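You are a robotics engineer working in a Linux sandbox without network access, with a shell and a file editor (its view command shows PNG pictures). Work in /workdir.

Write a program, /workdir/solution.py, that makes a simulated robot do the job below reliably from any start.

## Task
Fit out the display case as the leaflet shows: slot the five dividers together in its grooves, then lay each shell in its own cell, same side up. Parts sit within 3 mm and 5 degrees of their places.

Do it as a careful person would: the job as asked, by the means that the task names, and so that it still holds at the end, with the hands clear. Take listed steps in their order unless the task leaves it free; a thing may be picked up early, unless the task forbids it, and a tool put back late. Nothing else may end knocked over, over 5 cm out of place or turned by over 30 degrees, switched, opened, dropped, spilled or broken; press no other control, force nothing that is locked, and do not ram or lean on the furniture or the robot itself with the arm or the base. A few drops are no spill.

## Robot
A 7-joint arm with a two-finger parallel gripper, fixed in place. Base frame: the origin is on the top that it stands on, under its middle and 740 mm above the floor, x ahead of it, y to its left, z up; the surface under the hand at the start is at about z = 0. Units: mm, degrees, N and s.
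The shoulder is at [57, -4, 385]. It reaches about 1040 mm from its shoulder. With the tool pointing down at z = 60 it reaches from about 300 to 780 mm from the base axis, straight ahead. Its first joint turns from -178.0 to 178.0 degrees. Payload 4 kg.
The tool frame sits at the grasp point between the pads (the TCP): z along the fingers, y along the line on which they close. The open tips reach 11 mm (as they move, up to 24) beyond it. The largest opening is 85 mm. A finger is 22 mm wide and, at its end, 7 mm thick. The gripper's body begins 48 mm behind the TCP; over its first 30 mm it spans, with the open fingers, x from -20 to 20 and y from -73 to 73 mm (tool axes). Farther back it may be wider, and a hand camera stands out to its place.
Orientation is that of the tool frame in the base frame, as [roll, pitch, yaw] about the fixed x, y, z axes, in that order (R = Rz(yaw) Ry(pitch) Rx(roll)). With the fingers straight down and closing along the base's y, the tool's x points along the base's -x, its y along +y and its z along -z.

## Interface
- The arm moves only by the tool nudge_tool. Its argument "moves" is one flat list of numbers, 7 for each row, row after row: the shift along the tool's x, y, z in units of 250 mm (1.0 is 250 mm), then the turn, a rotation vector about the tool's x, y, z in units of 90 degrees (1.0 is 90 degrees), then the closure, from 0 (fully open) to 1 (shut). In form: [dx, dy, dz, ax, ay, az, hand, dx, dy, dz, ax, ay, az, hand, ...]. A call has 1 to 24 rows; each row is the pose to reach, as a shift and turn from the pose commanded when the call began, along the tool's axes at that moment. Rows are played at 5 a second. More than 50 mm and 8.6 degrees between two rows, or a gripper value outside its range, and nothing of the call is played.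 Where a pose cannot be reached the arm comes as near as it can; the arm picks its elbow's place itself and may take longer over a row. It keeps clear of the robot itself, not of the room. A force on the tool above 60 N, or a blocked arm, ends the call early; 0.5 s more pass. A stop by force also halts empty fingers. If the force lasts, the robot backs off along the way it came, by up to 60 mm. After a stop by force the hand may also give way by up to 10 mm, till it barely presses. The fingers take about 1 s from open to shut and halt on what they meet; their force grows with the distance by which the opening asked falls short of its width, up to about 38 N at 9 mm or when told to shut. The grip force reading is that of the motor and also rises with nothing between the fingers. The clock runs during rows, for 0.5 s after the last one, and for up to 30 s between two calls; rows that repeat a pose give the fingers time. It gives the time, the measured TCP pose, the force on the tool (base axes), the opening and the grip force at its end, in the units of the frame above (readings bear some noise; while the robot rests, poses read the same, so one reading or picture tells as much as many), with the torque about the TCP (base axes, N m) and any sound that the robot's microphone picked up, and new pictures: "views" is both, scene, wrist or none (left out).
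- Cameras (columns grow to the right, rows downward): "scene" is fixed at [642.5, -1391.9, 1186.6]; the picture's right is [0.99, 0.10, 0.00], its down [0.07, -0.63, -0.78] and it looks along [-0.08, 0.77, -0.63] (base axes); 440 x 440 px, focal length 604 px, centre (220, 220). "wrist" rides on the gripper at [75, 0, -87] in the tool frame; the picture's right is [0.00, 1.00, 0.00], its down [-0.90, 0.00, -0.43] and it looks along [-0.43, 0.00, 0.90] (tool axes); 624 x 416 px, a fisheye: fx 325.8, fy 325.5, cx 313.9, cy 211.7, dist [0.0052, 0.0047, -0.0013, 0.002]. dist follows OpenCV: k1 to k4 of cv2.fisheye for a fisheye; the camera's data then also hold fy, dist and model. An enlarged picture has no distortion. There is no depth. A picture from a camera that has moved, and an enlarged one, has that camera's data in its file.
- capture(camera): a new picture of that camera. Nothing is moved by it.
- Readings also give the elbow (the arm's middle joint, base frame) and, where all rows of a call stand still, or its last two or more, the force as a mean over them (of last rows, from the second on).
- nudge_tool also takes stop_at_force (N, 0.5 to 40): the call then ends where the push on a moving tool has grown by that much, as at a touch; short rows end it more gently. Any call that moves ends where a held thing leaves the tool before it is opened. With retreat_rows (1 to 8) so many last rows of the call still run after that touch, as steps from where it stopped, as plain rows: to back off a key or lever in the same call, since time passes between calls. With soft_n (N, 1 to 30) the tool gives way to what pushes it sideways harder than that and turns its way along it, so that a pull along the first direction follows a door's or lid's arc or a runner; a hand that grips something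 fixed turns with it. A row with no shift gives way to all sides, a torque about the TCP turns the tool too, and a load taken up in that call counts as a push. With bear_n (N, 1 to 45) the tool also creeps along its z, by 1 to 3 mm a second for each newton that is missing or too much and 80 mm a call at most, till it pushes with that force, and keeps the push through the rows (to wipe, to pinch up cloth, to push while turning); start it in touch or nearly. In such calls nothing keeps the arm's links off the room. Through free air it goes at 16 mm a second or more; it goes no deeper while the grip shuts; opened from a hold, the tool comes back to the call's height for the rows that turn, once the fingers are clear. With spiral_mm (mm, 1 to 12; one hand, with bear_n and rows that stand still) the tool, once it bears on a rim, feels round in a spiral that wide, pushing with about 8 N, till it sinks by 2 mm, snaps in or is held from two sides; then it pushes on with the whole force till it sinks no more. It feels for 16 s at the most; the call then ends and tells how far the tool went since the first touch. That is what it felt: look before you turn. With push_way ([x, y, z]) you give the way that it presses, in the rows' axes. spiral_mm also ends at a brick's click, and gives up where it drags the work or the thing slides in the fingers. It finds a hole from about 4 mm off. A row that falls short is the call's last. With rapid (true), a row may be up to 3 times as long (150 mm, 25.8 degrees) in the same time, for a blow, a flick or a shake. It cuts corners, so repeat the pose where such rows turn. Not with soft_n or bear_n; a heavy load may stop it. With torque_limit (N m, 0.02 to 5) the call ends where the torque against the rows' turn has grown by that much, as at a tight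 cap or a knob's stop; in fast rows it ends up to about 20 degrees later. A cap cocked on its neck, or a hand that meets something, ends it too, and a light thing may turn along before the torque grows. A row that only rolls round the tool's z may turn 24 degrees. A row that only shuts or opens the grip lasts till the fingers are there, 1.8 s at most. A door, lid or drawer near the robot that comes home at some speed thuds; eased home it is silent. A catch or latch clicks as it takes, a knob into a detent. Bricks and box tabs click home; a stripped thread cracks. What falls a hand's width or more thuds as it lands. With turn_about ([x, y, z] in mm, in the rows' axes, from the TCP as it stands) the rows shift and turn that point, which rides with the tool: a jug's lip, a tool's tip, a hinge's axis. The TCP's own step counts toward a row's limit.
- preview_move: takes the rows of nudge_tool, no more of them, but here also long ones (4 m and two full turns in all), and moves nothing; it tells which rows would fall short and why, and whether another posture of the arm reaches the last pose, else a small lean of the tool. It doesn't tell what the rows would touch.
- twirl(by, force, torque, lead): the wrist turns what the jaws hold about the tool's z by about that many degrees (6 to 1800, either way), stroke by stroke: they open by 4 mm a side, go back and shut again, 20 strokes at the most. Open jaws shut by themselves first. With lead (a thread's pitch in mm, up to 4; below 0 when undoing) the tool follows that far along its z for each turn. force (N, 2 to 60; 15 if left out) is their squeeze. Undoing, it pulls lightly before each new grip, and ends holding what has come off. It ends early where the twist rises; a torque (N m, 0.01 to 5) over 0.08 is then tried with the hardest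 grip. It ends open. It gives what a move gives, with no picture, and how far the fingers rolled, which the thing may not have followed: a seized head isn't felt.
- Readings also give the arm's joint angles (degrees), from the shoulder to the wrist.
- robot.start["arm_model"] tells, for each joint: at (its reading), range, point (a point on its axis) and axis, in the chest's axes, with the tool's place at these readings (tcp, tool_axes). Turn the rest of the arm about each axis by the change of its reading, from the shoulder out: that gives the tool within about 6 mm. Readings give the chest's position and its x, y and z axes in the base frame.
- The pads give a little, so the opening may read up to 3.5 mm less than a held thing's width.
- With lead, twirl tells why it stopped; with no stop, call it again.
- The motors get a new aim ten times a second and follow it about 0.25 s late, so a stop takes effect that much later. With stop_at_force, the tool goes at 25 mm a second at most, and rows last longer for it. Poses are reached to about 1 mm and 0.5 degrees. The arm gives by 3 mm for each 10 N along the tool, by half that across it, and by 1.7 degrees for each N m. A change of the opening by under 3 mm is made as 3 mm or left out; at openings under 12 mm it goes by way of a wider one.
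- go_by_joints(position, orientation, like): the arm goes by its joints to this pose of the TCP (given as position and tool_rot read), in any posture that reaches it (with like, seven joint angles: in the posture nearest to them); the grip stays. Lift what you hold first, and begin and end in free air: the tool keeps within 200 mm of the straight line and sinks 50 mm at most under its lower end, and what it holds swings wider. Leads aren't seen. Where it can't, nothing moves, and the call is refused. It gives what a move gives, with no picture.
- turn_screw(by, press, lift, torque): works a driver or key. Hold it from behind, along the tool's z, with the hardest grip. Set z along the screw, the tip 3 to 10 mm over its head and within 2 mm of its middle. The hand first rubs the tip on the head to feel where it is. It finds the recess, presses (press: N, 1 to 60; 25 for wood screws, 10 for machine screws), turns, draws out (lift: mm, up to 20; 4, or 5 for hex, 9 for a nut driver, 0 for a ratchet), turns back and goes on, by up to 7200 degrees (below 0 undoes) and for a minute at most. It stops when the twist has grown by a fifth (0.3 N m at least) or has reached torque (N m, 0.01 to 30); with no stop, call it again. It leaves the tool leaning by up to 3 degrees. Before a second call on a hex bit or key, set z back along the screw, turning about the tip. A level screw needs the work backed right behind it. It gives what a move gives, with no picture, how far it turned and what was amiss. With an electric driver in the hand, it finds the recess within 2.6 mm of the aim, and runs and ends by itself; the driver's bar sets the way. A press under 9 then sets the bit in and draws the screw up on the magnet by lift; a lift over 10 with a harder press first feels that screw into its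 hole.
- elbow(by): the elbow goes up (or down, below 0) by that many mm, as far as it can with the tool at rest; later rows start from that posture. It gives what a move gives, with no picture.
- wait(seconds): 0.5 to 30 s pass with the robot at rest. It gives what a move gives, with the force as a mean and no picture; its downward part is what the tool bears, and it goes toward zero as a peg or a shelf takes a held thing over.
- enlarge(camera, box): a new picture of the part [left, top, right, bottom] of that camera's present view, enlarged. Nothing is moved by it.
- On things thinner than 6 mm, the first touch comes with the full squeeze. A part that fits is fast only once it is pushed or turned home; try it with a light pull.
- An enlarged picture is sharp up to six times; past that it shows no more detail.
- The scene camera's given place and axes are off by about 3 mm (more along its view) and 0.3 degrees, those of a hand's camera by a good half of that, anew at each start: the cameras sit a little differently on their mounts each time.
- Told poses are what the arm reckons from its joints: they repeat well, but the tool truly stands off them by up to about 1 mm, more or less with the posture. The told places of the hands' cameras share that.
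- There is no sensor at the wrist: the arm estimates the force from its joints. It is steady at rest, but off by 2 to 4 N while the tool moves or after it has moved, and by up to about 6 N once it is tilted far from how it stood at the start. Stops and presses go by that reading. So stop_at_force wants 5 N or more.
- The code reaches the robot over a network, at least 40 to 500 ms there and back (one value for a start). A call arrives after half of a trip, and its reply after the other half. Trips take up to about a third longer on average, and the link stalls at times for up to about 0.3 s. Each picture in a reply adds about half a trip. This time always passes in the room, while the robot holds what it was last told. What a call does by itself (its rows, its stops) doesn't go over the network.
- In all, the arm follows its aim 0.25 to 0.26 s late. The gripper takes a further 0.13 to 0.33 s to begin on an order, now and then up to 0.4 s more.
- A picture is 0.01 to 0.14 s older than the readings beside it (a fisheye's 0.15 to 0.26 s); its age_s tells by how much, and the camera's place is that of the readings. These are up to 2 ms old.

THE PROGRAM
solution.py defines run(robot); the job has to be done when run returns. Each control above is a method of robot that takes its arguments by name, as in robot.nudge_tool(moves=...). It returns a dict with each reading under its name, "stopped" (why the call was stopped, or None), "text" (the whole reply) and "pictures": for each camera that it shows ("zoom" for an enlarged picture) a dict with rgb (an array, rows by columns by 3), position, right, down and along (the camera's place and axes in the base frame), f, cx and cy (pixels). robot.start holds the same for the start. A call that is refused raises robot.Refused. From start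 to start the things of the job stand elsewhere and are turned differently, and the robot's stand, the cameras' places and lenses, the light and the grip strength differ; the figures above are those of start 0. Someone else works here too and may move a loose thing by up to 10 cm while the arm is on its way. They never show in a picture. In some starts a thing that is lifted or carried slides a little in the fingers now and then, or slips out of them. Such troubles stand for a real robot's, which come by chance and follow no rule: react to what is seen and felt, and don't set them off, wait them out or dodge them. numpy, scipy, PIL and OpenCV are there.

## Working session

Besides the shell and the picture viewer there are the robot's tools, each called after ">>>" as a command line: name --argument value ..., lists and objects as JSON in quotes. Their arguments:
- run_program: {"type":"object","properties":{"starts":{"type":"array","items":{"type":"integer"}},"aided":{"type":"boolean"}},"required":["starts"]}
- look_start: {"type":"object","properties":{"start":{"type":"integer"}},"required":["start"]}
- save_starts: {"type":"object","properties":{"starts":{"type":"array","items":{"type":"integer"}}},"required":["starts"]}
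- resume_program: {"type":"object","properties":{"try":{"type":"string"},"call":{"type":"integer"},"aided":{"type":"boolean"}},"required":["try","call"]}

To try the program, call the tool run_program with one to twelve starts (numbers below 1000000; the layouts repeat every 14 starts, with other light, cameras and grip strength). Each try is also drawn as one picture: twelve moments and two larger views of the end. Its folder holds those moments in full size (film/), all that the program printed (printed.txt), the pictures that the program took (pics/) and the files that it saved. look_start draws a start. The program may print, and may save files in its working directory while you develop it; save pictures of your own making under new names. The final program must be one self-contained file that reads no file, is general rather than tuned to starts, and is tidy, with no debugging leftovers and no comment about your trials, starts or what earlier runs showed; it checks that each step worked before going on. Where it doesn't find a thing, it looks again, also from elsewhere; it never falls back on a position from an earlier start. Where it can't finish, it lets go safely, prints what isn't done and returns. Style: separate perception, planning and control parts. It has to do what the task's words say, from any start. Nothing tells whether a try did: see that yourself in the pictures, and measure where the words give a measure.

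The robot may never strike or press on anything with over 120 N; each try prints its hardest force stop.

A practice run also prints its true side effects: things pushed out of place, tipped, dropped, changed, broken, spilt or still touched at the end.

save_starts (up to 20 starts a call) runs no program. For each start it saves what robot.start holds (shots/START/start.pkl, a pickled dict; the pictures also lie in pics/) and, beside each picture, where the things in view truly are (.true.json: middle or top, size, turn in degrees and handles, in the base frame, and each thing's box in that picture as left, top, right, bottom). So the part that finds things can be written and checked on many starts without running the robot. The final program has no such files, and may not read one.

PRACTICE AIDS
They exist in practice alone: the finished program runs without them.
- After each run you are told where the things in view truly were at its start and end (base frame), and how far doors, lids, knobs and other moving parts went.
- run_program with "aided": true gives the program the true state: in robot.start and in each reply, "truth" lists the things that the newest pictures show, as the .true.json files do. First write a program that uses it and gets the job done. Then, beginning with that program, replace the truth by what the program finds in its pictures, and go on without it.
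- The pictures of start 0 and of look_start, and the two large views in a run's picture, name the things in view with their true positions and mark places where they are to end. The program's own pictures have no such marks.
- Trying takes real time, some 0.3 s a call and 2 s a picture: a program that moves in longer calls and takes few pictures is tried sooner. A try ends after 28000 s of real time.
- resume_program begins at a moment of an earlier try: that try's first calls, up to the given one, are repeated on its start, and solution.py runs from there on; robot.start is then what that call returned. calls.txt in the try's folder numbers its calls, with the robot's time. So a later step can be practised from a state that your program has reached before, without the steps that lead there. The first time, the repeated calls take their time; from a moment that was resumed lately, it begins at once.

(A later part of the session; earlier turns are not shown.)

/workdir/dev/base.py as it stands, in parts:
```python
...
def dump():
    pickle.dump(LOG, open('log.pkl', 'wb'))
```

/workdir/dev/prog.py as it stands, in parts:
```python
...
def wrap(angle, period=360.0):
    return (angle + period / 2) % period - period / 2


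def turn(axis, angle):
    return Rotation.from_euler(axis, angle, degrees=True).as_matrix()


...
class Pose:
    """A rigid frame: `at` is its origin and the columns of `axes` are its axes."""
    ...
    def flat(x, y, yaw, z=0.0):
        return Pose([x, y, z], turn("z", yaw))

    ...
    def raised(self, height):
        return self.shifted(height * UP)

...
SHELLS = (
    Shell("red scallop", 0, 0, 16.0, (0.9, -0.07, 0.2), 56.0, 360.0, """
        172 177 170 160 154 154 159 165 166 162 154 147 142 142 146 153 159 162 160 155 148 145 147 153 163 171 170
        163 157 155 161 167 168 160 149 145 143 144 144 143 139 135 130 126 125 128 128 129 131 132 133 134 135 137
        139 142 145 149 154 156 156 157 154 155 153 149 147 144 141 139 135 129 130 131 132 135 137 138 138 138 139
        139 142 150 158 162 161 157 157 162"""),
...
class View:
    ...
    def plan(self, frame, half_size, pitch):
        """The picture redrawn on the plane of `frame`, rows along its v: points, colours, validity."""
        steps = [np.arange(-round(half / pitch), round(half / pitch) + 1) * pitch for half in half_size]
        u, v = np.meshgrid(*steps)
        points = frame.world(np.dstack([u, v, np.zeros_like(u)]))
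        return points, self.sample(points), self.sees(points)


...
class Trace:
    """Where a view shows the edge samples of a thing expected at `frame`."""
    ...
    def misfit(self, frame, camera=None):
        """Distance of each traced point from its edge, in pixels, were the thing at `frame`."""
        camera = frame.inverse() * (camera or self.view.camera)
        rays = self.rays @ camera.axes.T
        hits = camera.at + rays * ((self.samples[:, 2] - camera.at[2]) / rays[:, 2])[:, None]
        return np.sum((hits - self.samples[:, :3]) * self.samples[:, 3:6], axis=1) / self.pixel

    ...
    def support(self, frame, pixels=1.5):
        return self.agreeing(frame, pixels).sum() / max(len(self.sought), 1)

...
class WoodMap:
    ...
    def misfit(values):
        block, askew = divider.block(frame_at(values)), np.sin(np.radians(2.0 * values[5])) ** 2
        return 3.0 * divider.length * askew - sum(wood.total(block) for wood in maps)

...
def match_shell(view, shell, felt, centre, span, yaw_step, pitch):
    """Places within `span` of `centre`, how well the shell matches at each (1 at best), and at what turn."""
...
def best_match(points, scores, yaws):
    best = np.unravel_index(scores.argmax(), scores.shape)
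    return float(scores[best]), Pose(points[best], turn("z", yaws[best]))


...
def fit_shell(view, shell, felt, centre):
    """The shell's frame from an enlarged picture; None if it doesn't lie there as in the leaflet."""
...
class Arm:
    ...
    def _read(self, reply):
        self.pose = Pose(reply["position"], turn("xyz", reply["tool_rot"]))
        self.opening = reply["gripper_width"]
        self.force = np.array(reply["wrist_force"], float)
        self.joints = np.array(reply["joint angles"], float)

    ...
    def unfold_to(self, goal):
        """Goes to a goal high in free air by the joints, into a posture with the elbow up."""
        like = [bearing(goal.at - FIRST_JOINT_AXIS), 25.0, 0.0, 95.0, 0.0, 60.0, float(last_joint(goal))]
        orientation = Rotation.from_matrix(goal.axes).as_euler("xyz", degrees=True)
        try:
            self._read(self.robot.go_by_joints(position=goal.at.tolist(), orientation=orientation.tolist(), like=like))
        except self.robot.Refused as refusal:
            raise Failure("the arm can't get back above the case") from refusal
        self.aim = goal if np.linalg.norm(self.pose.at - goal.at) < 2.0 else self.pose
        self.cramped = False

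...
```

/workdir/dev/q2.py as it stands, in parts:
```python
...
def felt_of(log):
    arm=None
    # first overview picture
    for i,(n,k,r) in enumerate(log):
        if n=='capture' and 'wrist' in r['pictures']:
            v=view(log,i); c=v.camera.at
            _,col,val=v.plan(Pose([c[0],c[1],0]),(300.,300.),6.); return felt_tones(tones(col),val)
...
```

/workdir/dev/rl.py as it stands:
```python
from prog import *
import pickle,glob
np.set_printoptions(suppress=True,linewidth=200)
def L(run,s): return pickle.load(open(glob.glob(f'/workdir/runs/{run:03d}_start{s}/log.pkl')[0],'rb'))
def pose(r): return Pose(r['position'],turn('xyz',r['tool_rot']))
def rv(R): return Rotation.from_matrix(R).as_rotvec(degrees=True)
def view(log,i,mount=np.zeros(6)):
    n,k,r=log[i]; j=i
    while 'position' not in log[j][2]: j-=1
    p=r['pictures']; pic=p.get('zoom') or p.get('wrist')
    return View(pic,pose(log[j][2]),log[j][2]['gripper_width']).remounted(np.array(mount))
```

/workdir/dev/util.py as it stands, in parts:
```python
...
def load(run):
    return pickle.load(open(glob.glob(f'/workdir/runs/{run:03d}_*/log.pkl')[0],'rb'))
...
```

View /workdir/pics/m.png

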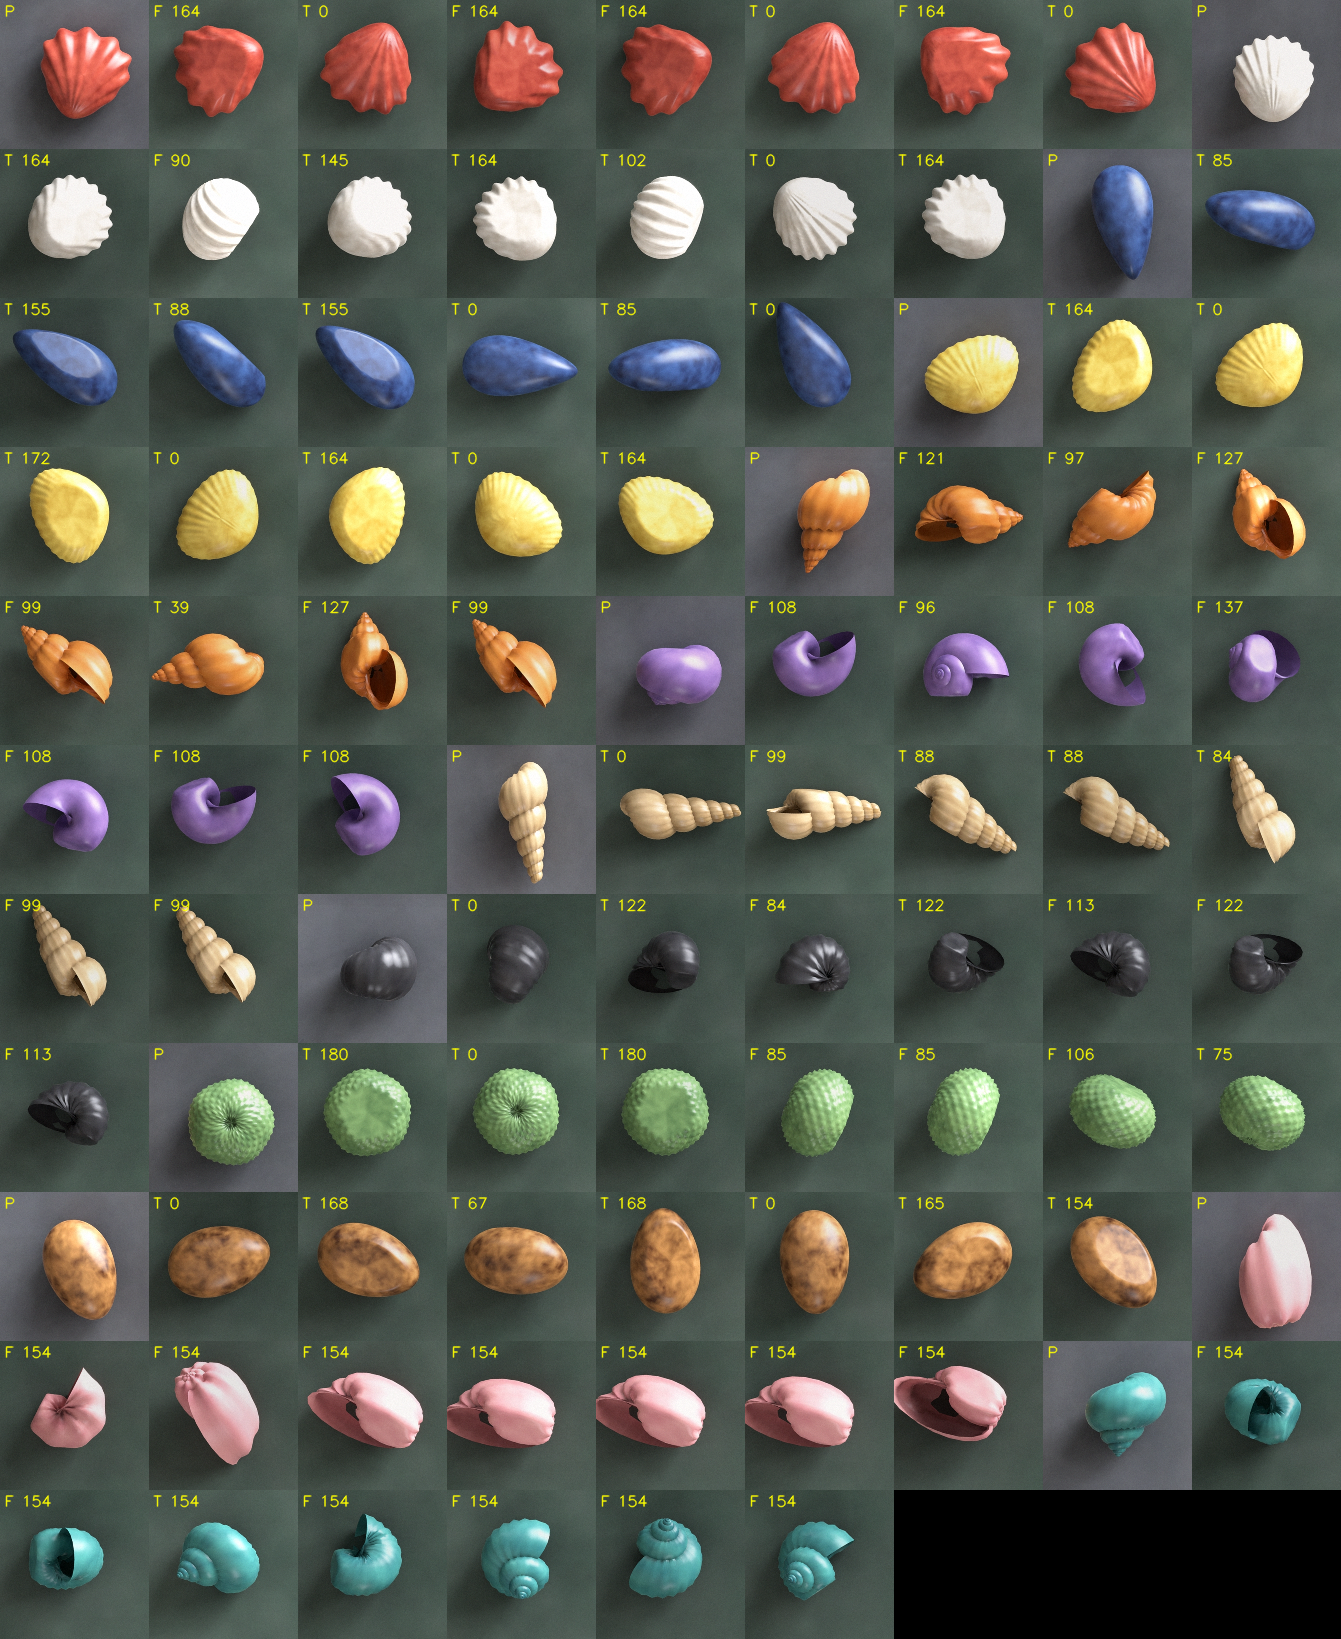

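```bash
cd /workdir/dev; python3 - <<'E'
from rl import *
for s in (0,2):
    log=L(41,s)
    for i,(n,k,r) in enumerate(log):
        if n=='go_by_joints' and isinstance(r,str):
            print(s,i,r[:260]); print('   ',log[i-2][0], log[i-2][2]['text'][:300].replace('\n',' ') if isinstance(log[i-2][2],dict) else log[i-2][2]); print('   ',log[i-1][2]['position'],log[i-1][2]['joint angles']); break
E
grep -n -B7 -m1 "snail no grip" ../runs/041_start0/out.txt | cut -c1-170;  grep -n -B7 -m1 "urchin no grip" ../runs/041_start0/out.txt | cut -c1-170; grep -n -B7 -m1 "urchin no grip" ../runs/041_start2/out.txt | cut -c1-170; grep -n -B7 -m1 "whelk lost" ../runs/041_start0/out.txt | cut -c1-170; grep -n -B4 -m1 "periwinkle no place" ../runs/041_start0/out.txt | cut -c1-170
```

```text
0 40 it found no way there; nothing moved
    preview_move would fall short: row 13 (row 13: joint 7 at its end (1 is at the shoulder); short by 0.0 mm and 7.0 degrees; another posture of the arm reaches the last pose)
    [696.4, -239.5, 319.9] [-31.7, 72.2, 8.0, 2.0, -34.7, 111.1, -82.9]
2 1402 it found no way there; nothing moved
    preview_move would fall short: row 13, 14, 15 (row 13: joint 7 at its end (1 is at the shoulder); short by 3.0 mm and 44.0 degrees; another posture of the arm reaches the last pose)
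    [724.7, 258.3, 319.6] [12.5, 65.5, 17.6, 17.8, -42.6, 97.2, -92.1]
298-[1108 1527s]    gripped 1.5 [-0.8 -1.3  3.6] [ 0.7  0.4 -0.4] [ -2.4  59.8  24.1 136.9  -4.  -27.5 122.5]
299-[1116 1538s]   STOP stopped in row 8: the force on the tool changed by as much as was asked; the commanded pose now lies on the ro [ 360.5 -256.6   25.3] [ 359.3 -256
300-[1117 1539s]    rolled -30 [ 1.1 -0.2  4.3] 23.2 [0.5 0.4 1.1] [-61.2 100.4 -24.3  30.6  -1.4 117.5 153.9]
301-[1126 1550s]    trace violet snail [ 346.3 -214.9] 0.86 0.89 12.5
302-[1130 1552s]    fit violet snail [ 345.7 -215.4] 75.8 0.57 0.58
303-[1130 1552s] SIDE violet snail 346.2716073603042 -215.55953626328682 11.0 False
304-[1130 1552s] TRUE snail shell [346.0, -216.0, 10.0] -77.0 67
305:[1131 1554s] violet snail no grip is in reach
425-[1509 2137s]    gripped -0.5 [ 1.2 -1.4  3. ] [-0.1  0.1  0.5] [-13.9  65.8  32.8  91.4 -23.9  55.4  42.7]
426-[1517 2151s]   STOP stopped in row 8: the force on the tool changed by as much as was asked; the commanded pose now lies on the ro [ 359.6 -255.5   25.4] [ 359.2 -255
427-[1518 2152s]    rolled -30 [0.3 0.1 4.5] 29.7 [2.3 1.7 1.3] [-61.1  99.8 -23.3  31.7  -2.1 116.7 154. ]
428-[1527 2163s]    trace green urchin [ 345.1 -218.1] 0.85 0.93 15.1
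429-[1531 2165s]    fit green urchin [ 344.4 -218.2] -0.5 0.75 1.0
430-[1531 2165s] SIDE green urchin 345.02291873942085 -218.10856085506236 10.0 True
431-[1531 2165s] TRUE urchin shell [345.0, -219.0, 10.0] 134.0 180
432:[1532 2167s] green urchin no grip is in reach
524-[1965 2880s]    gripped -0.5 [0.9 0.2 0.6] [0.7 0.7 0. ] [ 46.4  60.2  22.7 138.6  -7.2 -29.1 122.6]
525-[1973 2893s]   STOP stopped in row 8: the force on the tool changed by as much as was asked; the commanded pose now lies on the ro [423.8  70.3  23.5] [423.3  69.4  2
526-[1974 2894s]    rolled -30 [0.6 0.9 2.7] 29.6 [-1.3  0.6  3. ] [-12.5  93.5 -12.3  47.8 -13.5 105.6 158.4]
527-[1983 2906s]    trace green urchin [404.7  74.9] 0.85 0.93 13.1
528-[1987 2908s]    fit green urchin [406.5  74.2] 33.7 0.4 0.62
529-[1987 2908s] SIDE green urchin 404.3718894340223 75.00285295327434 10.0 False
530-[1987 2908s] TRUE urchin shell [404.0, 75.0, 14.0] 66.0 85
531:[1996 2910s] green urchin no grip is in reach
269-[1001 1374s]    roll grip -219 -26 20.9
270-[1006 1386s]    gripped -1.2 [0.5 0.3 3.8] [0.6 0.2 0.5] [-17.5  64.6  33.   95.9 -34.7  58.3  28.8]
271-[1014 1401s]   STOP stopped in row 8: the force on the tool changed by as much as was asked; the commanded pose now lies on the ro [ 359.8 -256.7   24.5] [ 358.7 -256
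272-[1015 1402s]    rolled -30 [ 1.4 -0.4  3.6] 19.7 [0.5 2.4 1.2] [-61.8 100.3 -25.8  31.2  -0.1 116.8 153.1]
273-[1024 1413s]    trace orange whelk [ 357.1 -264.5] 0.89 0.36 10.2
274-[1027 1416s]   search [ 359. -257.   21.] cowrie 0.43 turret 0.36 whelk 0.17 periwinkle 0.17 cockle 0.15 conch 0.13 clam 0.05 urchin 0.03 turban 0.01 mussel 0.01 scal
275-[1031 1424s]    trace orange whelk [ 357.1 -263.9] 0.89 0.37 10.2
276:[1031 1424s] orange whelk lost
405-[1425 2028s]   search [ 354. -233.    8.] turret 0.60 cowrie 0.42 whelk 0.23 periwinkle 0.17 cockle 0.16 conch 0.11 clam 0.05 urchin 0.04 turban 0.01 mussel 0.01 scal
406-[1429 2037s]    trace cream turret [ 350.9 -181.1] 0.82 0.91 10.7
407-[1435 2045s]    gripped -0.8 [ 1.1 -1.1  3.3] [-0.2  0.3  0.4] [ -14.3   53.    24.2  127.   -82.5   19.4 -113.5]
408-[1438 2052s]   STOP stopped in row 8: the force on the tool changed by as much as was asked; the commanded pose now lies on the ro [504.7 -72.1  35.7] [504.1 -71.9  2
409:[1461 2055s] black periwinkle no place to look from is in reach
```

```bash
cd /workdir/dev; cat > q5.py <<'E'
from q2 import *
import io,contextlib
S={s.name:s for s in SHELLS}
data=[]
def fit(v,shell,felt,c):
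    score, frame = best_match(*match_shell(v, shell, felt, c, 9.0, 3.0, 0.4))
    with contextlib.redirect_stdout(io.StringIO()): return fit_shell(v,shell,felt,c)
for run,st in ((40,0),(40,2),(41,0),(41,2)):
    log=L(run,st); felt=felt_of(log); lines=open(f'/workdir/runs/{run:03d}_start{st}/out.txt').read().split('\n')
    for j,l in enumerate(lines):
        m=re.match(r'\[(\d+) \d+s\] (PORTRAIT|SIDE) (\w+ \w+) (\S+) (\S+) (\S+) (\S+)',l)
        if m:
            sh=S[m[3]]; v=view(log,int(m[1])); c=np.array([float(m[k]) for k in (4,5,6)])
            if m[2]=='SIDE': c[2]=sh.height/2+(8 if c[0]>560 else 0)
            f=fit(v,sh,felt,c); t=lines[j+1].split()
            if m[2]=='PORTRAIT': P=(v,f); continue
            if 'TRUE' not in t: continue
            tilt=float(t[-1]) if sh.name.split()[1] in t else 99
            if run==40 and sh.name.split()[1] not in t: continue
            if f is not None and P[1] is not None: data.append((sh.name,tilt,P,(v,f),f'{run}:{st}:{m[1]}'))
            elif tilt==0: print('rejected upright',sh.name,run,st,m[1])
for st in (561,562,563,564,566,567,568,569):
    log=L(38,st); felt=felt_of(log); seen={}
    for l in open(f'/workdir/runs/038_start{st}/out.txt'):
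        m=re.match(r'\[(\d+) \d+s\] +fit (\w+ \w+) \[ *(\S+) +(\S+) *\] (\S+) (\S+) (\S+)',l)
        if m and float(m[6])>0.25 and float(m[7])>0.68:
            sh=S[m[2]]; v=view(log,int(m[1])); f=fit(v,sh,felt,np.array([float(m[3]),float(m[4]),sh.level]))
            if f is None: continue
            seen.setdefault(m[2],[]).append((v,f))
            if len(seen[m[2]])==2: data.append((sh.name,-1,seen[m[2]][0],(v,f),f'38:{st}:{m[1]}'))
pickle.dump(data,open('sides.pkl','wb')); print(len(data))
E
python3 q5.py; cat > q6.py <<'E'
from q2 import *
S={s.name:s for s in SHELLS}
data=pickle.load(open('sides.pkl','rb'))
PITCH=0.35
def feats(v,f,sh,up):
    _,col,_=v.plan(f.raised(up*sh.height),(26.,26.),PITCH)
    g=np.log(col+8.).mean(-1).astype(np.float32)
    B=lambda a,s: cv2.GaussianBlur(a,(0,0),s/PITCH)
    bp=B(g,0.4)-B(g,1.6); bp=bp/np.sqrt(B(bp**2,2.5)+0.012**2)
    gv,gu=np.gradient(B(g,0.35)-B(g,2.0)); uu,vv,uv=B(gu*gu,0.7),B(gv*gv,0.7),B(gu*gv,0.7)
    o=np.dstack([uu-vv,2*uv])/(uu+vv+0.003**2)[...,None]
    return bp.astype(np.float32),o.astype(np.float32)
def mask(sh,n):
    p,nr=sh.outline; return cv2.fillPoly(np.zeros((n,n),np.float32),[np.round((p-2.5*nr)[:,:2]/PITCH+n//2).astype(np.int32)],1.0)
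def ncc(a,b,m,k=6):
    if a.ndim==3: m=np.dstack([m,m])
    t=(a*m)[k:-k,k:-k]; num=cv2.matchTemplate(b,t,cv2.TM_CCORR); den=np.sqrt(cv2.matchTemplate(b*b,m[k:-k,k:-k],cv2.TM_CCORR)*(t**2).sum())
    return (num/den).max()
def sup(v,f,sh,px):
    p,n=sh.outline; s=np.hstack([p,n,np.tile([0,0,0,0.3],(len(p),1))]); return Trace(v,f,s,0.8).support(f,px)
if __name__=='__main__':
  for name,sh in S.items():
    rows=[]
    for n,tilt,P,Q,tag in data:
        if n!=name: continue
        a=feats(*P,sh,0.3); m=mask(sh,len(a[0])); best=np.zeros(2)
        for y in np.arange(0,360,sh.period):
            b=feats(Q[0],Q[1]*Pose.flat(0,0,y),sh,0.3); best=np.maximum(best,[ncc(a[0],b[0],m),ncc(a[1],b[1],m)])
        rows.append((tilt,*best,sup(*Q,sh,2.0)))
    rows.sort()
    print(name,'POS',' '.join(f'{"*" if t==0 else ""}{100*a:.0f}/{100*b:.0f}/{100*c:.0f}' for t,a,b,c in rows if t<=0)); print('     NEG',' '.join(f'{t:.0f}:{100*a:.0f}/{100*b:.0f}/{100*c:.0f}' for t,a,b,c in rows if t>0))
E
python3 q6.py
```

```text
rejected upright red scallop 41 0 64
rejected upright red scallop 41 2 239
182
red scallop POS 31/74/97 62/78/98 68/85/96 83/92/97 85/94/98 86/94/99 87/92/97 99/99/97 *31/80/68 *31/81/68 *45/77/75 *69/90/79
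     NEG 
white cockle POS 62/50/100 79/69/100 79/66/100 84/75/99 90/80/100 90/81/100 92/84/99 95/94/92 *40/69/100 *49/67/99 *50/78/98 *54/67/100
     NEG 88:20/2/72 90:19/7/73 98:25/33/68 102:20/0/73 145:30/29/78 164:29/59/72 164:32/62/69 164:32/66/71 172:32/50/76 172:32/53/71 172:34/54/72
blue mussel POS 59/55/72 63/62/97 67/59/100 68/56/88 69/63/100 69/66/91 72/59/78 80/61/93 *33/48/93 *48/49/96 *56/46/97 *65/54/96
     NEG 85:29/33/73 85:36/27/70 155:18/40/81 155:19/40/82 155:31/39/77 155:40/42/82 165:28/25/100
yellow clam POS 51/54/83 58/42/98 69/59/100 72/63/89 75/70/100 80/74/100 83/77/97 83/78/99 *53/56/73 *54/61/77 *59/82/70 *61/64/75 *74/79/85 *83/76/73
     NEG 164:30/21/75 164:30/28/81 164:31/24/81 164:31/22/72 164:31/24/67 164:31/23/72 164:34/17/76 172:28/24/80 172:28/16/75
orange whelk POS 53/35/89 72/72/97 72/68/88 79/76/89 80/82/93 81/77/90 89/73/96 98/98/82
     NEG 39:42/49/80 39:50/54/82
violet snail POS 42/57/91 53/56/96 63/62/97 65/66/96 67/66/98 82/71/100 82/65/98 83/72/99
     NEG 
cream turret POS 55/54/91 74/61/99 79/63/96 88/72/93 89/73/98 89/63/99 90/72/97 91/68/98 *63/60/94
     NEG 84:31/59/69 88:46/36/72 88:48/37/75 88:50/41/73 88:51/65/69 88:51/66/69 88:52/72/71 88:58/66/71 88:59/69/71
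black periwinkle POS 45/49/93 53/55/86 61/48/93 62/46/94 62/52/91 70/61/89 74/65/87 78/70/95 *31/40/78
     NEG 122:11/9/82 122:18/8/79 122:37/11/81
green urchin POS 35/51/83 45/63/84 57/70/74 62/66/77 64/78/98 69/80/97 79/75/99 88/81/98 *59/66/75 *76/66/84
     NEG 180:22/30/54 180:23/31/53 180:24/27/71 180:24/27/71 180:25/27/68 180:25/28/68 180:25/28/59 180:25/27/64 180:29/33/55
tiger cowrie POS 68/58/69 76/66/99 81/72/99 82/70/97 82/72/92 85/75/100 99/99/100 *66/62/94 *69/65/98 *72/61/100 *72/67/96 *76/70/100 *88/85/96
     NEG 67:28/25/84 130:18/29/76 139:19/27/75 154:9/23/78 154:23/25/85 165:13/16/72 168:16/17/79
pink conch POS 61/69/99 70/74/97 72/78/98 75/80/99 76/84/99 77/84/100 78/85/100 99/97/83
     NEG 99:11/28/72
teal turban POS 54/48/100 58/62/76 61/63/83 64/56/76 64/56/79 73/68/81 78/76/82 83/79/84
     NEG 99:22/39/67
```

```bash
cd /workdir/dev; cat > q7.py <<'E'
from q6 import *
for n,tilt,P,Q,tag in data:
    if tilt==0 and n in('red scallop','yellow clam','green urchin'):
        sh=S[n]; out=[]
        for v,f in (P,Q):
            p,nr=sh.outline; s=np.hstack([p,nr,np.tile([0,0,0,0.3],(len(p),1))]); t=Trace(v,f,s,1.2); e=t.misfit(f)*t.pixel
            d=v.camera.at-f.at
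            out.append(f'bias {np.median(e):.2f} sd {e.std():.2f} off {np.hypot(*d[:2]):.0f} h {d[2]:.0f} z {f.at[2]:.0f}')
        print(n,tag,out)
E
python3 q7.py
```

```text
green urchin 40:2:369 ['bias 0.31 sd 0.17 off 1 h 173 z 18', 'bias 0.35 sd 0.19 off 1 h 181 z 10']
red scallop 41:0:165 ['bias 0.34 sd 0.13 off 1 h 175 z 16', 'bias 0.43 sd 0.11 off 2 h 183 z 8']
red scallop 41:0:224 ['bias 0.34 sd 0.13 off 1 h 175 z 16', 'bias 0.39 sd 0.11 off 3 h 182 z 8']
yellow clam 41:0:772 ['bias 0.27 sd 0.15 off 1 h 175 z 16', 'bias 0.39 sd 0.18 off 1 h 182 z 8']
yellow clam 41:0:890 ['bias 0.27 sd 0.15 off 1 h 175 z 16', 'bias 0.31 sd 0.23 off 0 h 182 z 8']
yellow clam 41:0:947 ['bias 0.27 sd 0.15 off 1 h 175 z 16', 'bias 0.37 sd 0.12 off 2 h 182 z 8']
red scallop 41:2:87 ['bias 0.40 sd 0.12 off 1 h 175 z 16', 'bias 0.44 sd 0.11 off 1 h 183 z 8']
red scallop 41:2:181 ['bias 0.40 sd 0.12 off 1 h 175 z 16', 'bias 0.44 sd 0.12 off 1 h 183 z 8']
yellow clam 41:2:758 ['bias 0.29 sd 0.25 off 2 h 174 z 16', 'bias 0.37 sd 0.22 off 1 h 182 z 8']
yellow clam 41:2:815 ['bias 0.29 sd 0.25 off 2 h 174 z 16', 'bias 0.12 sd 0.32 off 1 h 182 z 8']
yellow clam 41:2:880 ['bias 0.29 sd 0.25 off 2 h 174 z 16', 'bias 0.37 sd 0.16 off 1 h 182 z 8']
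green urchin 41:2:1926 ['bias 0.32 sd 0.18 off 2 h 173 z 18', 'bias 0.32 sd 0.18 off 1 h 181 z 10']
```

```bash
cd /workdir/dev; cat > q8.py <<'E'
from q6 import *
def agree(v,f,sh):
    p,n=sh.outline; s=np.hstack([p,n,np.tile([0,0,0,0.3],(len(p),1))]); t=Trace(v,f,s,0.8); e=t.misfit(f)
    e=np.abs(e-np.clip(np.median(e),0,2)); return [np.sum(e<k)/len(p) for k in (1.0,2.0)]
R={}
for name,sh in S.items():
    rows=[]
    for n,tilt,P,Q,tag in data:
        if n!=name: continue
        a=feats(*P,sh,0.3); m=mask(sh,len(a[0])); best=np.zeros(2)
        for y in np.arange(0,360,sh.period):
            b=feats(Q[0],Q[1]*Pose.flat(0,0,y),sh,0.3); best=np.maximum(best,[ncc(a[0],b[0],m),ncc(a[1],b[1],m)])
        rows.append((tilt,*best,*agree(*Q,sh)))
    R[name]=np.array(sorted(rows))
for lab,w in (('c1',(0,0,1,0)),('c2',(0,0,0,1)),('a+c1',(1,0,1,0)),('a+b+c1',(1,1,1,0)),('a+b+2c1',(1,1,2,0))):
    print(lab)
    print('  ',' | '.join(f"{n.split()[1][:5]} {' '.join(f'{100*x:.0f}' for x in np.sort(r[r[:,0]<=0,1:]@w)[:2])} / {' '.join(f'{100*x:.0f}' for x in np.sort(r[r[:,0]>0,1:]@w)[::-1][:2])}" for n,r in R.items()))
E
python3 q8.py
```

```text
c1
   scall 20 61 /  | cockl 17 94 / 77 77 | musse 4 9 / 100 72 | clam 1 11 / 81 81 | whelk 44 60 / 73 66 | snail 39 71 /  | turre 43 71 / 53 53 | periw 52 65 / 53 51 | urchi 31 47 / 84 83 | cowri 1 7 / 93 71 | conch 6 88 / 41 | turba 29 54 / 37
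c2
   scall 96 96 /  | cockl 99 99 / 96 96 | musse 72 79 / 100 86 | clam 76 89 / 99 97 | whelk 77 88 / 88 84 | snail 91 96 /  | turre 91 93 / 75 73 | periw 81 87 / 82 81 | urchi 74 83 / 100 100 | cowri 69 92 / 100 86 | conch 97 98 / 72 | turba 76 76 / 69
a+c1
   scall 88 92 /  | cockl 96 140 / 108 108 | musse 68 73 / 128 112 | clam 68 73 / 111 110 | whelk 116 124 / 123 108 | snail 105 120 /  | turre 126 132 / 113 111 | periw 96 114 / 90 67 | urchi 82 89 / 108 108 | cowri 68 89 / 106 90 | conch 81 154 / 52 | turba 93 113 / 59
a+b+c1
   scall 166 173 /  | cockl 162 206 / 174 170 | musse 122 129 / 154 153 | clam 111 136 / 138 135 | whelk 159 188 / 177 157 | snail 171 177 /  | turre 180 204 / 181 176 | periw 136 160 / 101 76 | urchi 133 155 / 140 136 | cowri 127 161 / 122 117 | conch 161 223 / 80 | turba 149 174 / 98
a+b+2c1
   scall 193 227 /  | cockl 179 300 / 250 247 | musse 131 133 / 254 226 | clam 121 136 / 218 216 | whelk 231 233 / 250 223 | snail 211 255 /  | turre 247 251 / 235 228 | periw 201 212 / 154 125 | urchi 180 190 / 220 218 | cowri 127 167 / 215 187 | conch 167 316 / 121 | turba 179 229 / 135
```

```bash
cd /workdir/dev; cat > q9.py <<'E'
from q6 import *
rows=[]
for n,tilt,P,Q,tag in data:
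    sh=S[n]; d=abs(wrap(P[1].yaw-Q[1].yaw,sh.period))
    if d<45:
        Qf=Pose(Q[1].at,turn('z',P[1].yaw+wrap(Q[1].yaw-P[1].yaw,sh.period)))
        a=feats(*P,sh,0.3); m=mask(sh,len(a[0])); b=feats(Q[0],Qf,sh,0.3)
        rows.append((tilt if tilt<=0 else 1,d,n.split()[1][:5],ncc(a[0],b[0],m),ncc(a[1],b[1],m)))
for k,l in ((-1,'cell'),(0,'table'),(1,'wrong')):
    print(l,' | '.join(f'{n} {d:.0f}: {100*a:.0f}/{100*b:.0f}' for t,d,n,a,b in sorted(rows) if t==k))
E
python3 q9.py
```

```text
cell scall 0: 99/99 | conch 0: 99/97 | urchi 0: 57/70 | cowri 1: 99/99 | cockl 1: 95/94 | snail 1: 83/72 | snail 2: 82/65 | whelk 3: 98/98 | snail 4: 67/66 | whelk 6: 80/82 | snail 6: 42/57 | snail 7: 53/56 | scall 7: 85/94 | snail 8: 63/62 | snail 8: 65/66 | snail 8: 82/71 | whelk 9: 89/73 | scall 10: 83/92 | whelk 10: 81/77 | urchi 11: 35/31 | urchi 12: 64/78 | urchi 13: 88/81 | whelk 14: 53/35 | scall 14: 62/78 | urchi 14: 69/80 | scall 14: 31/74 | urchi 15: 79/75 | whelk 15: 72/72 | whelk 16: 72/68 | whelk 16: 79/76 | scall 17: 86/94 | scall 18: 87/92 | scall 18: 68/85 | periw 18: 78/70 | turba 19: 83/79 | urchi 21: 62/66 | cockl 21: 92/84 | turba 23: 78/76 | periw 23: 74/65 | periw 24: 45/49 | urchi 24: 41/63 | cockl 24: 90/80 | periw 24: 62/52 | periw 26: 53/55 | turba 26: 61/63 | turba 26: 64/56 | periw 27: 70/61 | periw 27: 61/48 | turba 27: 58/62 | cockl 28: 84/75 | periw 28: 62/46 | cockl 29: 62/50 | turba 30: 73/68 | turba 30: 64/56 | musse 31: 69/63 | cockl 31: 79/66 | cockl 31: 79/69 | cockl 31: 90/81 | turre 32: 90/72 | musse 34: 67/59 | conch 34: 78/85 | turre 36: 91/68 | conch 37: 77/84 | musse 38: 72/59 | musse 38: 69/66 | musse 38: 59/55 | turre 40: 74/61 | musse 40: 68/56 | turre 40: 79/63 | turre 40: 55/54 | musse 41: 63/62 | musse 41: 80/61 | turba 41: 54/48 |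 conch 41: 61/69 | conch 42: 70/74 | turre 42: 89/73 | conch 43: 76/84 | conch 43: 75/80 | turre 43: 89/63 | conch 44: 72/78 | turre 44: 88/72
table clam 11: 59/82 | cowri 19: 88/85 | scall 25: 69/90 | cowri 30: 76/70 | clam 34: 83/76 | urchi 34: 59/66 | urchi 36: 76/66 | cockl 42: 49/67
wrong periw 7: 37/11 | cowri 16: 23/25 | urchi 17: 25/24 | urchi 17: 25/24 | urchi 17: 25/23 | urchi 17: 24/23 | urchi 18: 24/24 | urchi 18: 25/23 | urchi 23: 29/27 | cockl 26: 34/54 | urchi 28: 23/31 | clam 29: 30/28 | cockl 31: 32/50 | urchi 36: 14/20 | cockl 37: 19/7 | clam 39: 31/22 | cockl 41: 32/53 | cockl 44: 32/66 | cockl 44: 32/62
```

```bash
cd /workdir/dev; cat > q10.py <<'E'
from q6 import *
def agree(v,f,sh):
    p,n=sh.outline; s=np.hstack([p,n,np.tile([0,0,0,0.3],(len(p),1))]); t=Trace(v,f,s,0.8); e=t.misfit(f)
    return np.sum(np.abs(e-np.clip(np.median(e),-2,2))<2)/len(p)
def mask2(sh,n,k):
    p,nr=sh.outline; return cv2.fillPoly(np.zeros((n,n),np.float32),[np.round((p*k)[:,:2]/PITCH+n//2).astype(np.int32)],1.0)
for k,up in ((0.7,0.3),(0.6,0.4)):
  R={}
  for name,sh in S.items():
    rows=[]
    for n,tilt,P,Q,tag in data:
        if n!=name: continue
        a=feats(*P,sh,up); m=mask2(sh,len(a[0]),k); best=np.zeros(2)
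        for y in np.arange(0,360,sh.period):
          for dy in (-3,0,3):
            b=feats(Q[0],Q[1]*Pose.flat(0,0,y+dy),sh,up); best=np.maximum(best,[ncc(a[0],b[0],m,4),ncc(a[1],b[1],m,4)])
        rows.append((tilt,*best,agree(*Q,sh)))
    R[name]=np.array(sorted(rows))
  for lab,w in (('a',(1,0,0)),('b',(0,1,0)),('a+b',(1,1,0)),('c',(0,0,1)),('a+b+c',(1,1,1))):
    print(k,lab,' | '.join(f"{n.split()[1][:4]} {' '.join(f'{100*x:.0f}' for x in np.sort(r[r[:,0]<=0,1:]@w)[:2])} / {' '.join(f'{100*x:.0f}' for x in np.sort(r[r[:,0]>0,1:]@w)[::-1][:2])}" for n,r in R.items()))
E
python3 q10.py
```

```text
0.7 a scal 29 42 /  | cock 36 39 / 22 21 | muss 43 47 / 50 31 | clam 56 67 / 32 26 | whel 60 71 / 48 47 | snai 43 56 /  | turr 55 63 / 56 55 | peri 34 42 / 28 19 | urch 39 60 / 27 27 | cowr 71 73 / 31 20 | conc 62 72 / 5 | turb 56 63 / 25
0.7 b scal 79 79 /  | cock 47 63 / 57 53 | muss 41 43 / 41 39 | clam 43 61 / 13 13 | whel 29 65 / 52 51 | snai 55 56 /  | turr 53 57 / 68 65 | peri 38 43 / 8 6 | urch 54 70 / 29 28 | cowr 57 61 / 18 17 | conc 72 75 / 29 | turb 46 57 / 32
0.7 a+b scal 108 125 /  | cock 86 99 / 79 74 | muss 88 89 / 91 70 | clam 99 131 / 45 36 | whel 89 136 / 101 98 | snai 98 112 /  | turr 107 121 / 121 119 | peri 73 86 / 34 24 | urch 92 131 / 53 51 | cowr 130 134 / 45 34 | conc 134 147 / 34 | turb 103 121 / 57
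0.7 c scal 96 98 /  | cock 99 99 / 96 96 | muss 79 94 / 100 86 | clam 76 96 / 99 97 | whel 77 88 / 88 84 | snai 92 96 /  | turr 97 98 / 75 73 | peri 81 87 / 87 87 | urch 97 97 / 100 100 | cowr 93 99 / 100 86 | conc 97 98 / 71 | turb 79 83 / 69
0.7 a+b+c scal 207 225 /  | cock 186 198 / 174 170 | muss 188 189 / 176 149 | clam 199 231 / 142 133 | whel 182 224 / 189 182 | snai 189 208 /  | turr 206 221 / 193 190 | peri 153 181 / 121 111 | urch 189 228 / 151 150 | cowr 224 234 / 131 125 | conc 233 244 / 105 | turb 200 203 / 127
0.6 a scal 27 46 /  | cock 35 36 / 23 22 | muss 49 55 / 52 34 | clam 58 70 / 29 27 | whel 60 66 / 53 49 | snai 45 59 /  | turr 57 60 / 59 59 | peri 40 40 / 29 25 | urch 46 63 / 24 24 | cowr 79 80 / 29 21 | conc 68 76 / 6 | turb 53 64 / 33
0.6 b scal 79 82 /  | cock 47 61 / 52 50 | muss 32 42 / 41 39 | clam 54 66 / 15 10 | whel 28 66 / 53 50 | snai 52 58 /  | turr 51 52 / 66 63 | peri 35 37 / 11 7 | urch 58 74 / 31 28 | cowr 64 65 / 19 18 | conc 73 77 / 21 | turb 50 55 / 33
0.6 a+b scal 109 127 /  | cock 83 96 / 75 71 | muss 81 97 / 93 74 | clam 112 138 / 45 31 | whel 88 132 / 105 100 | snai 97 116 /  | turr 108 112 / 122 118 | peri 76 77 / 39 32 | urch 104 138 / 53 50 | cowr 144 145 / 42 35 | conc 141 153 / 27 | turb 104 120 / 66
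0.6 c scal 96 98 /  | cock 99 99 / 96 96 | muss 79 94 / 100 86 | clam 76 96 / 99 97 | whel 77 88 / 88 84 | snai 92 96 /  | turr 97 98 / 75 73 | peri 81 87 / 87 87 | urch 97 97 / 100 100 | cowr 93 99 / 100 86 | conc 97 98 / 71 | turb 79 83 / 69
0.6 a+b+c scal 208 227 /  | cock 183 195 / 170 167 | muss 181 197 / 179 152 | clam 212 238 / 142 126 | whel 180 220 / 194 184 | snai 189 212 /  | turr 206 212 / 195 190 | peri 157 171 / 127 115 | urch 201 236 / 152 149 | cowr 239 244 / 132 128 | conc 240 250 / 98 | turb 199 204 / 136
```

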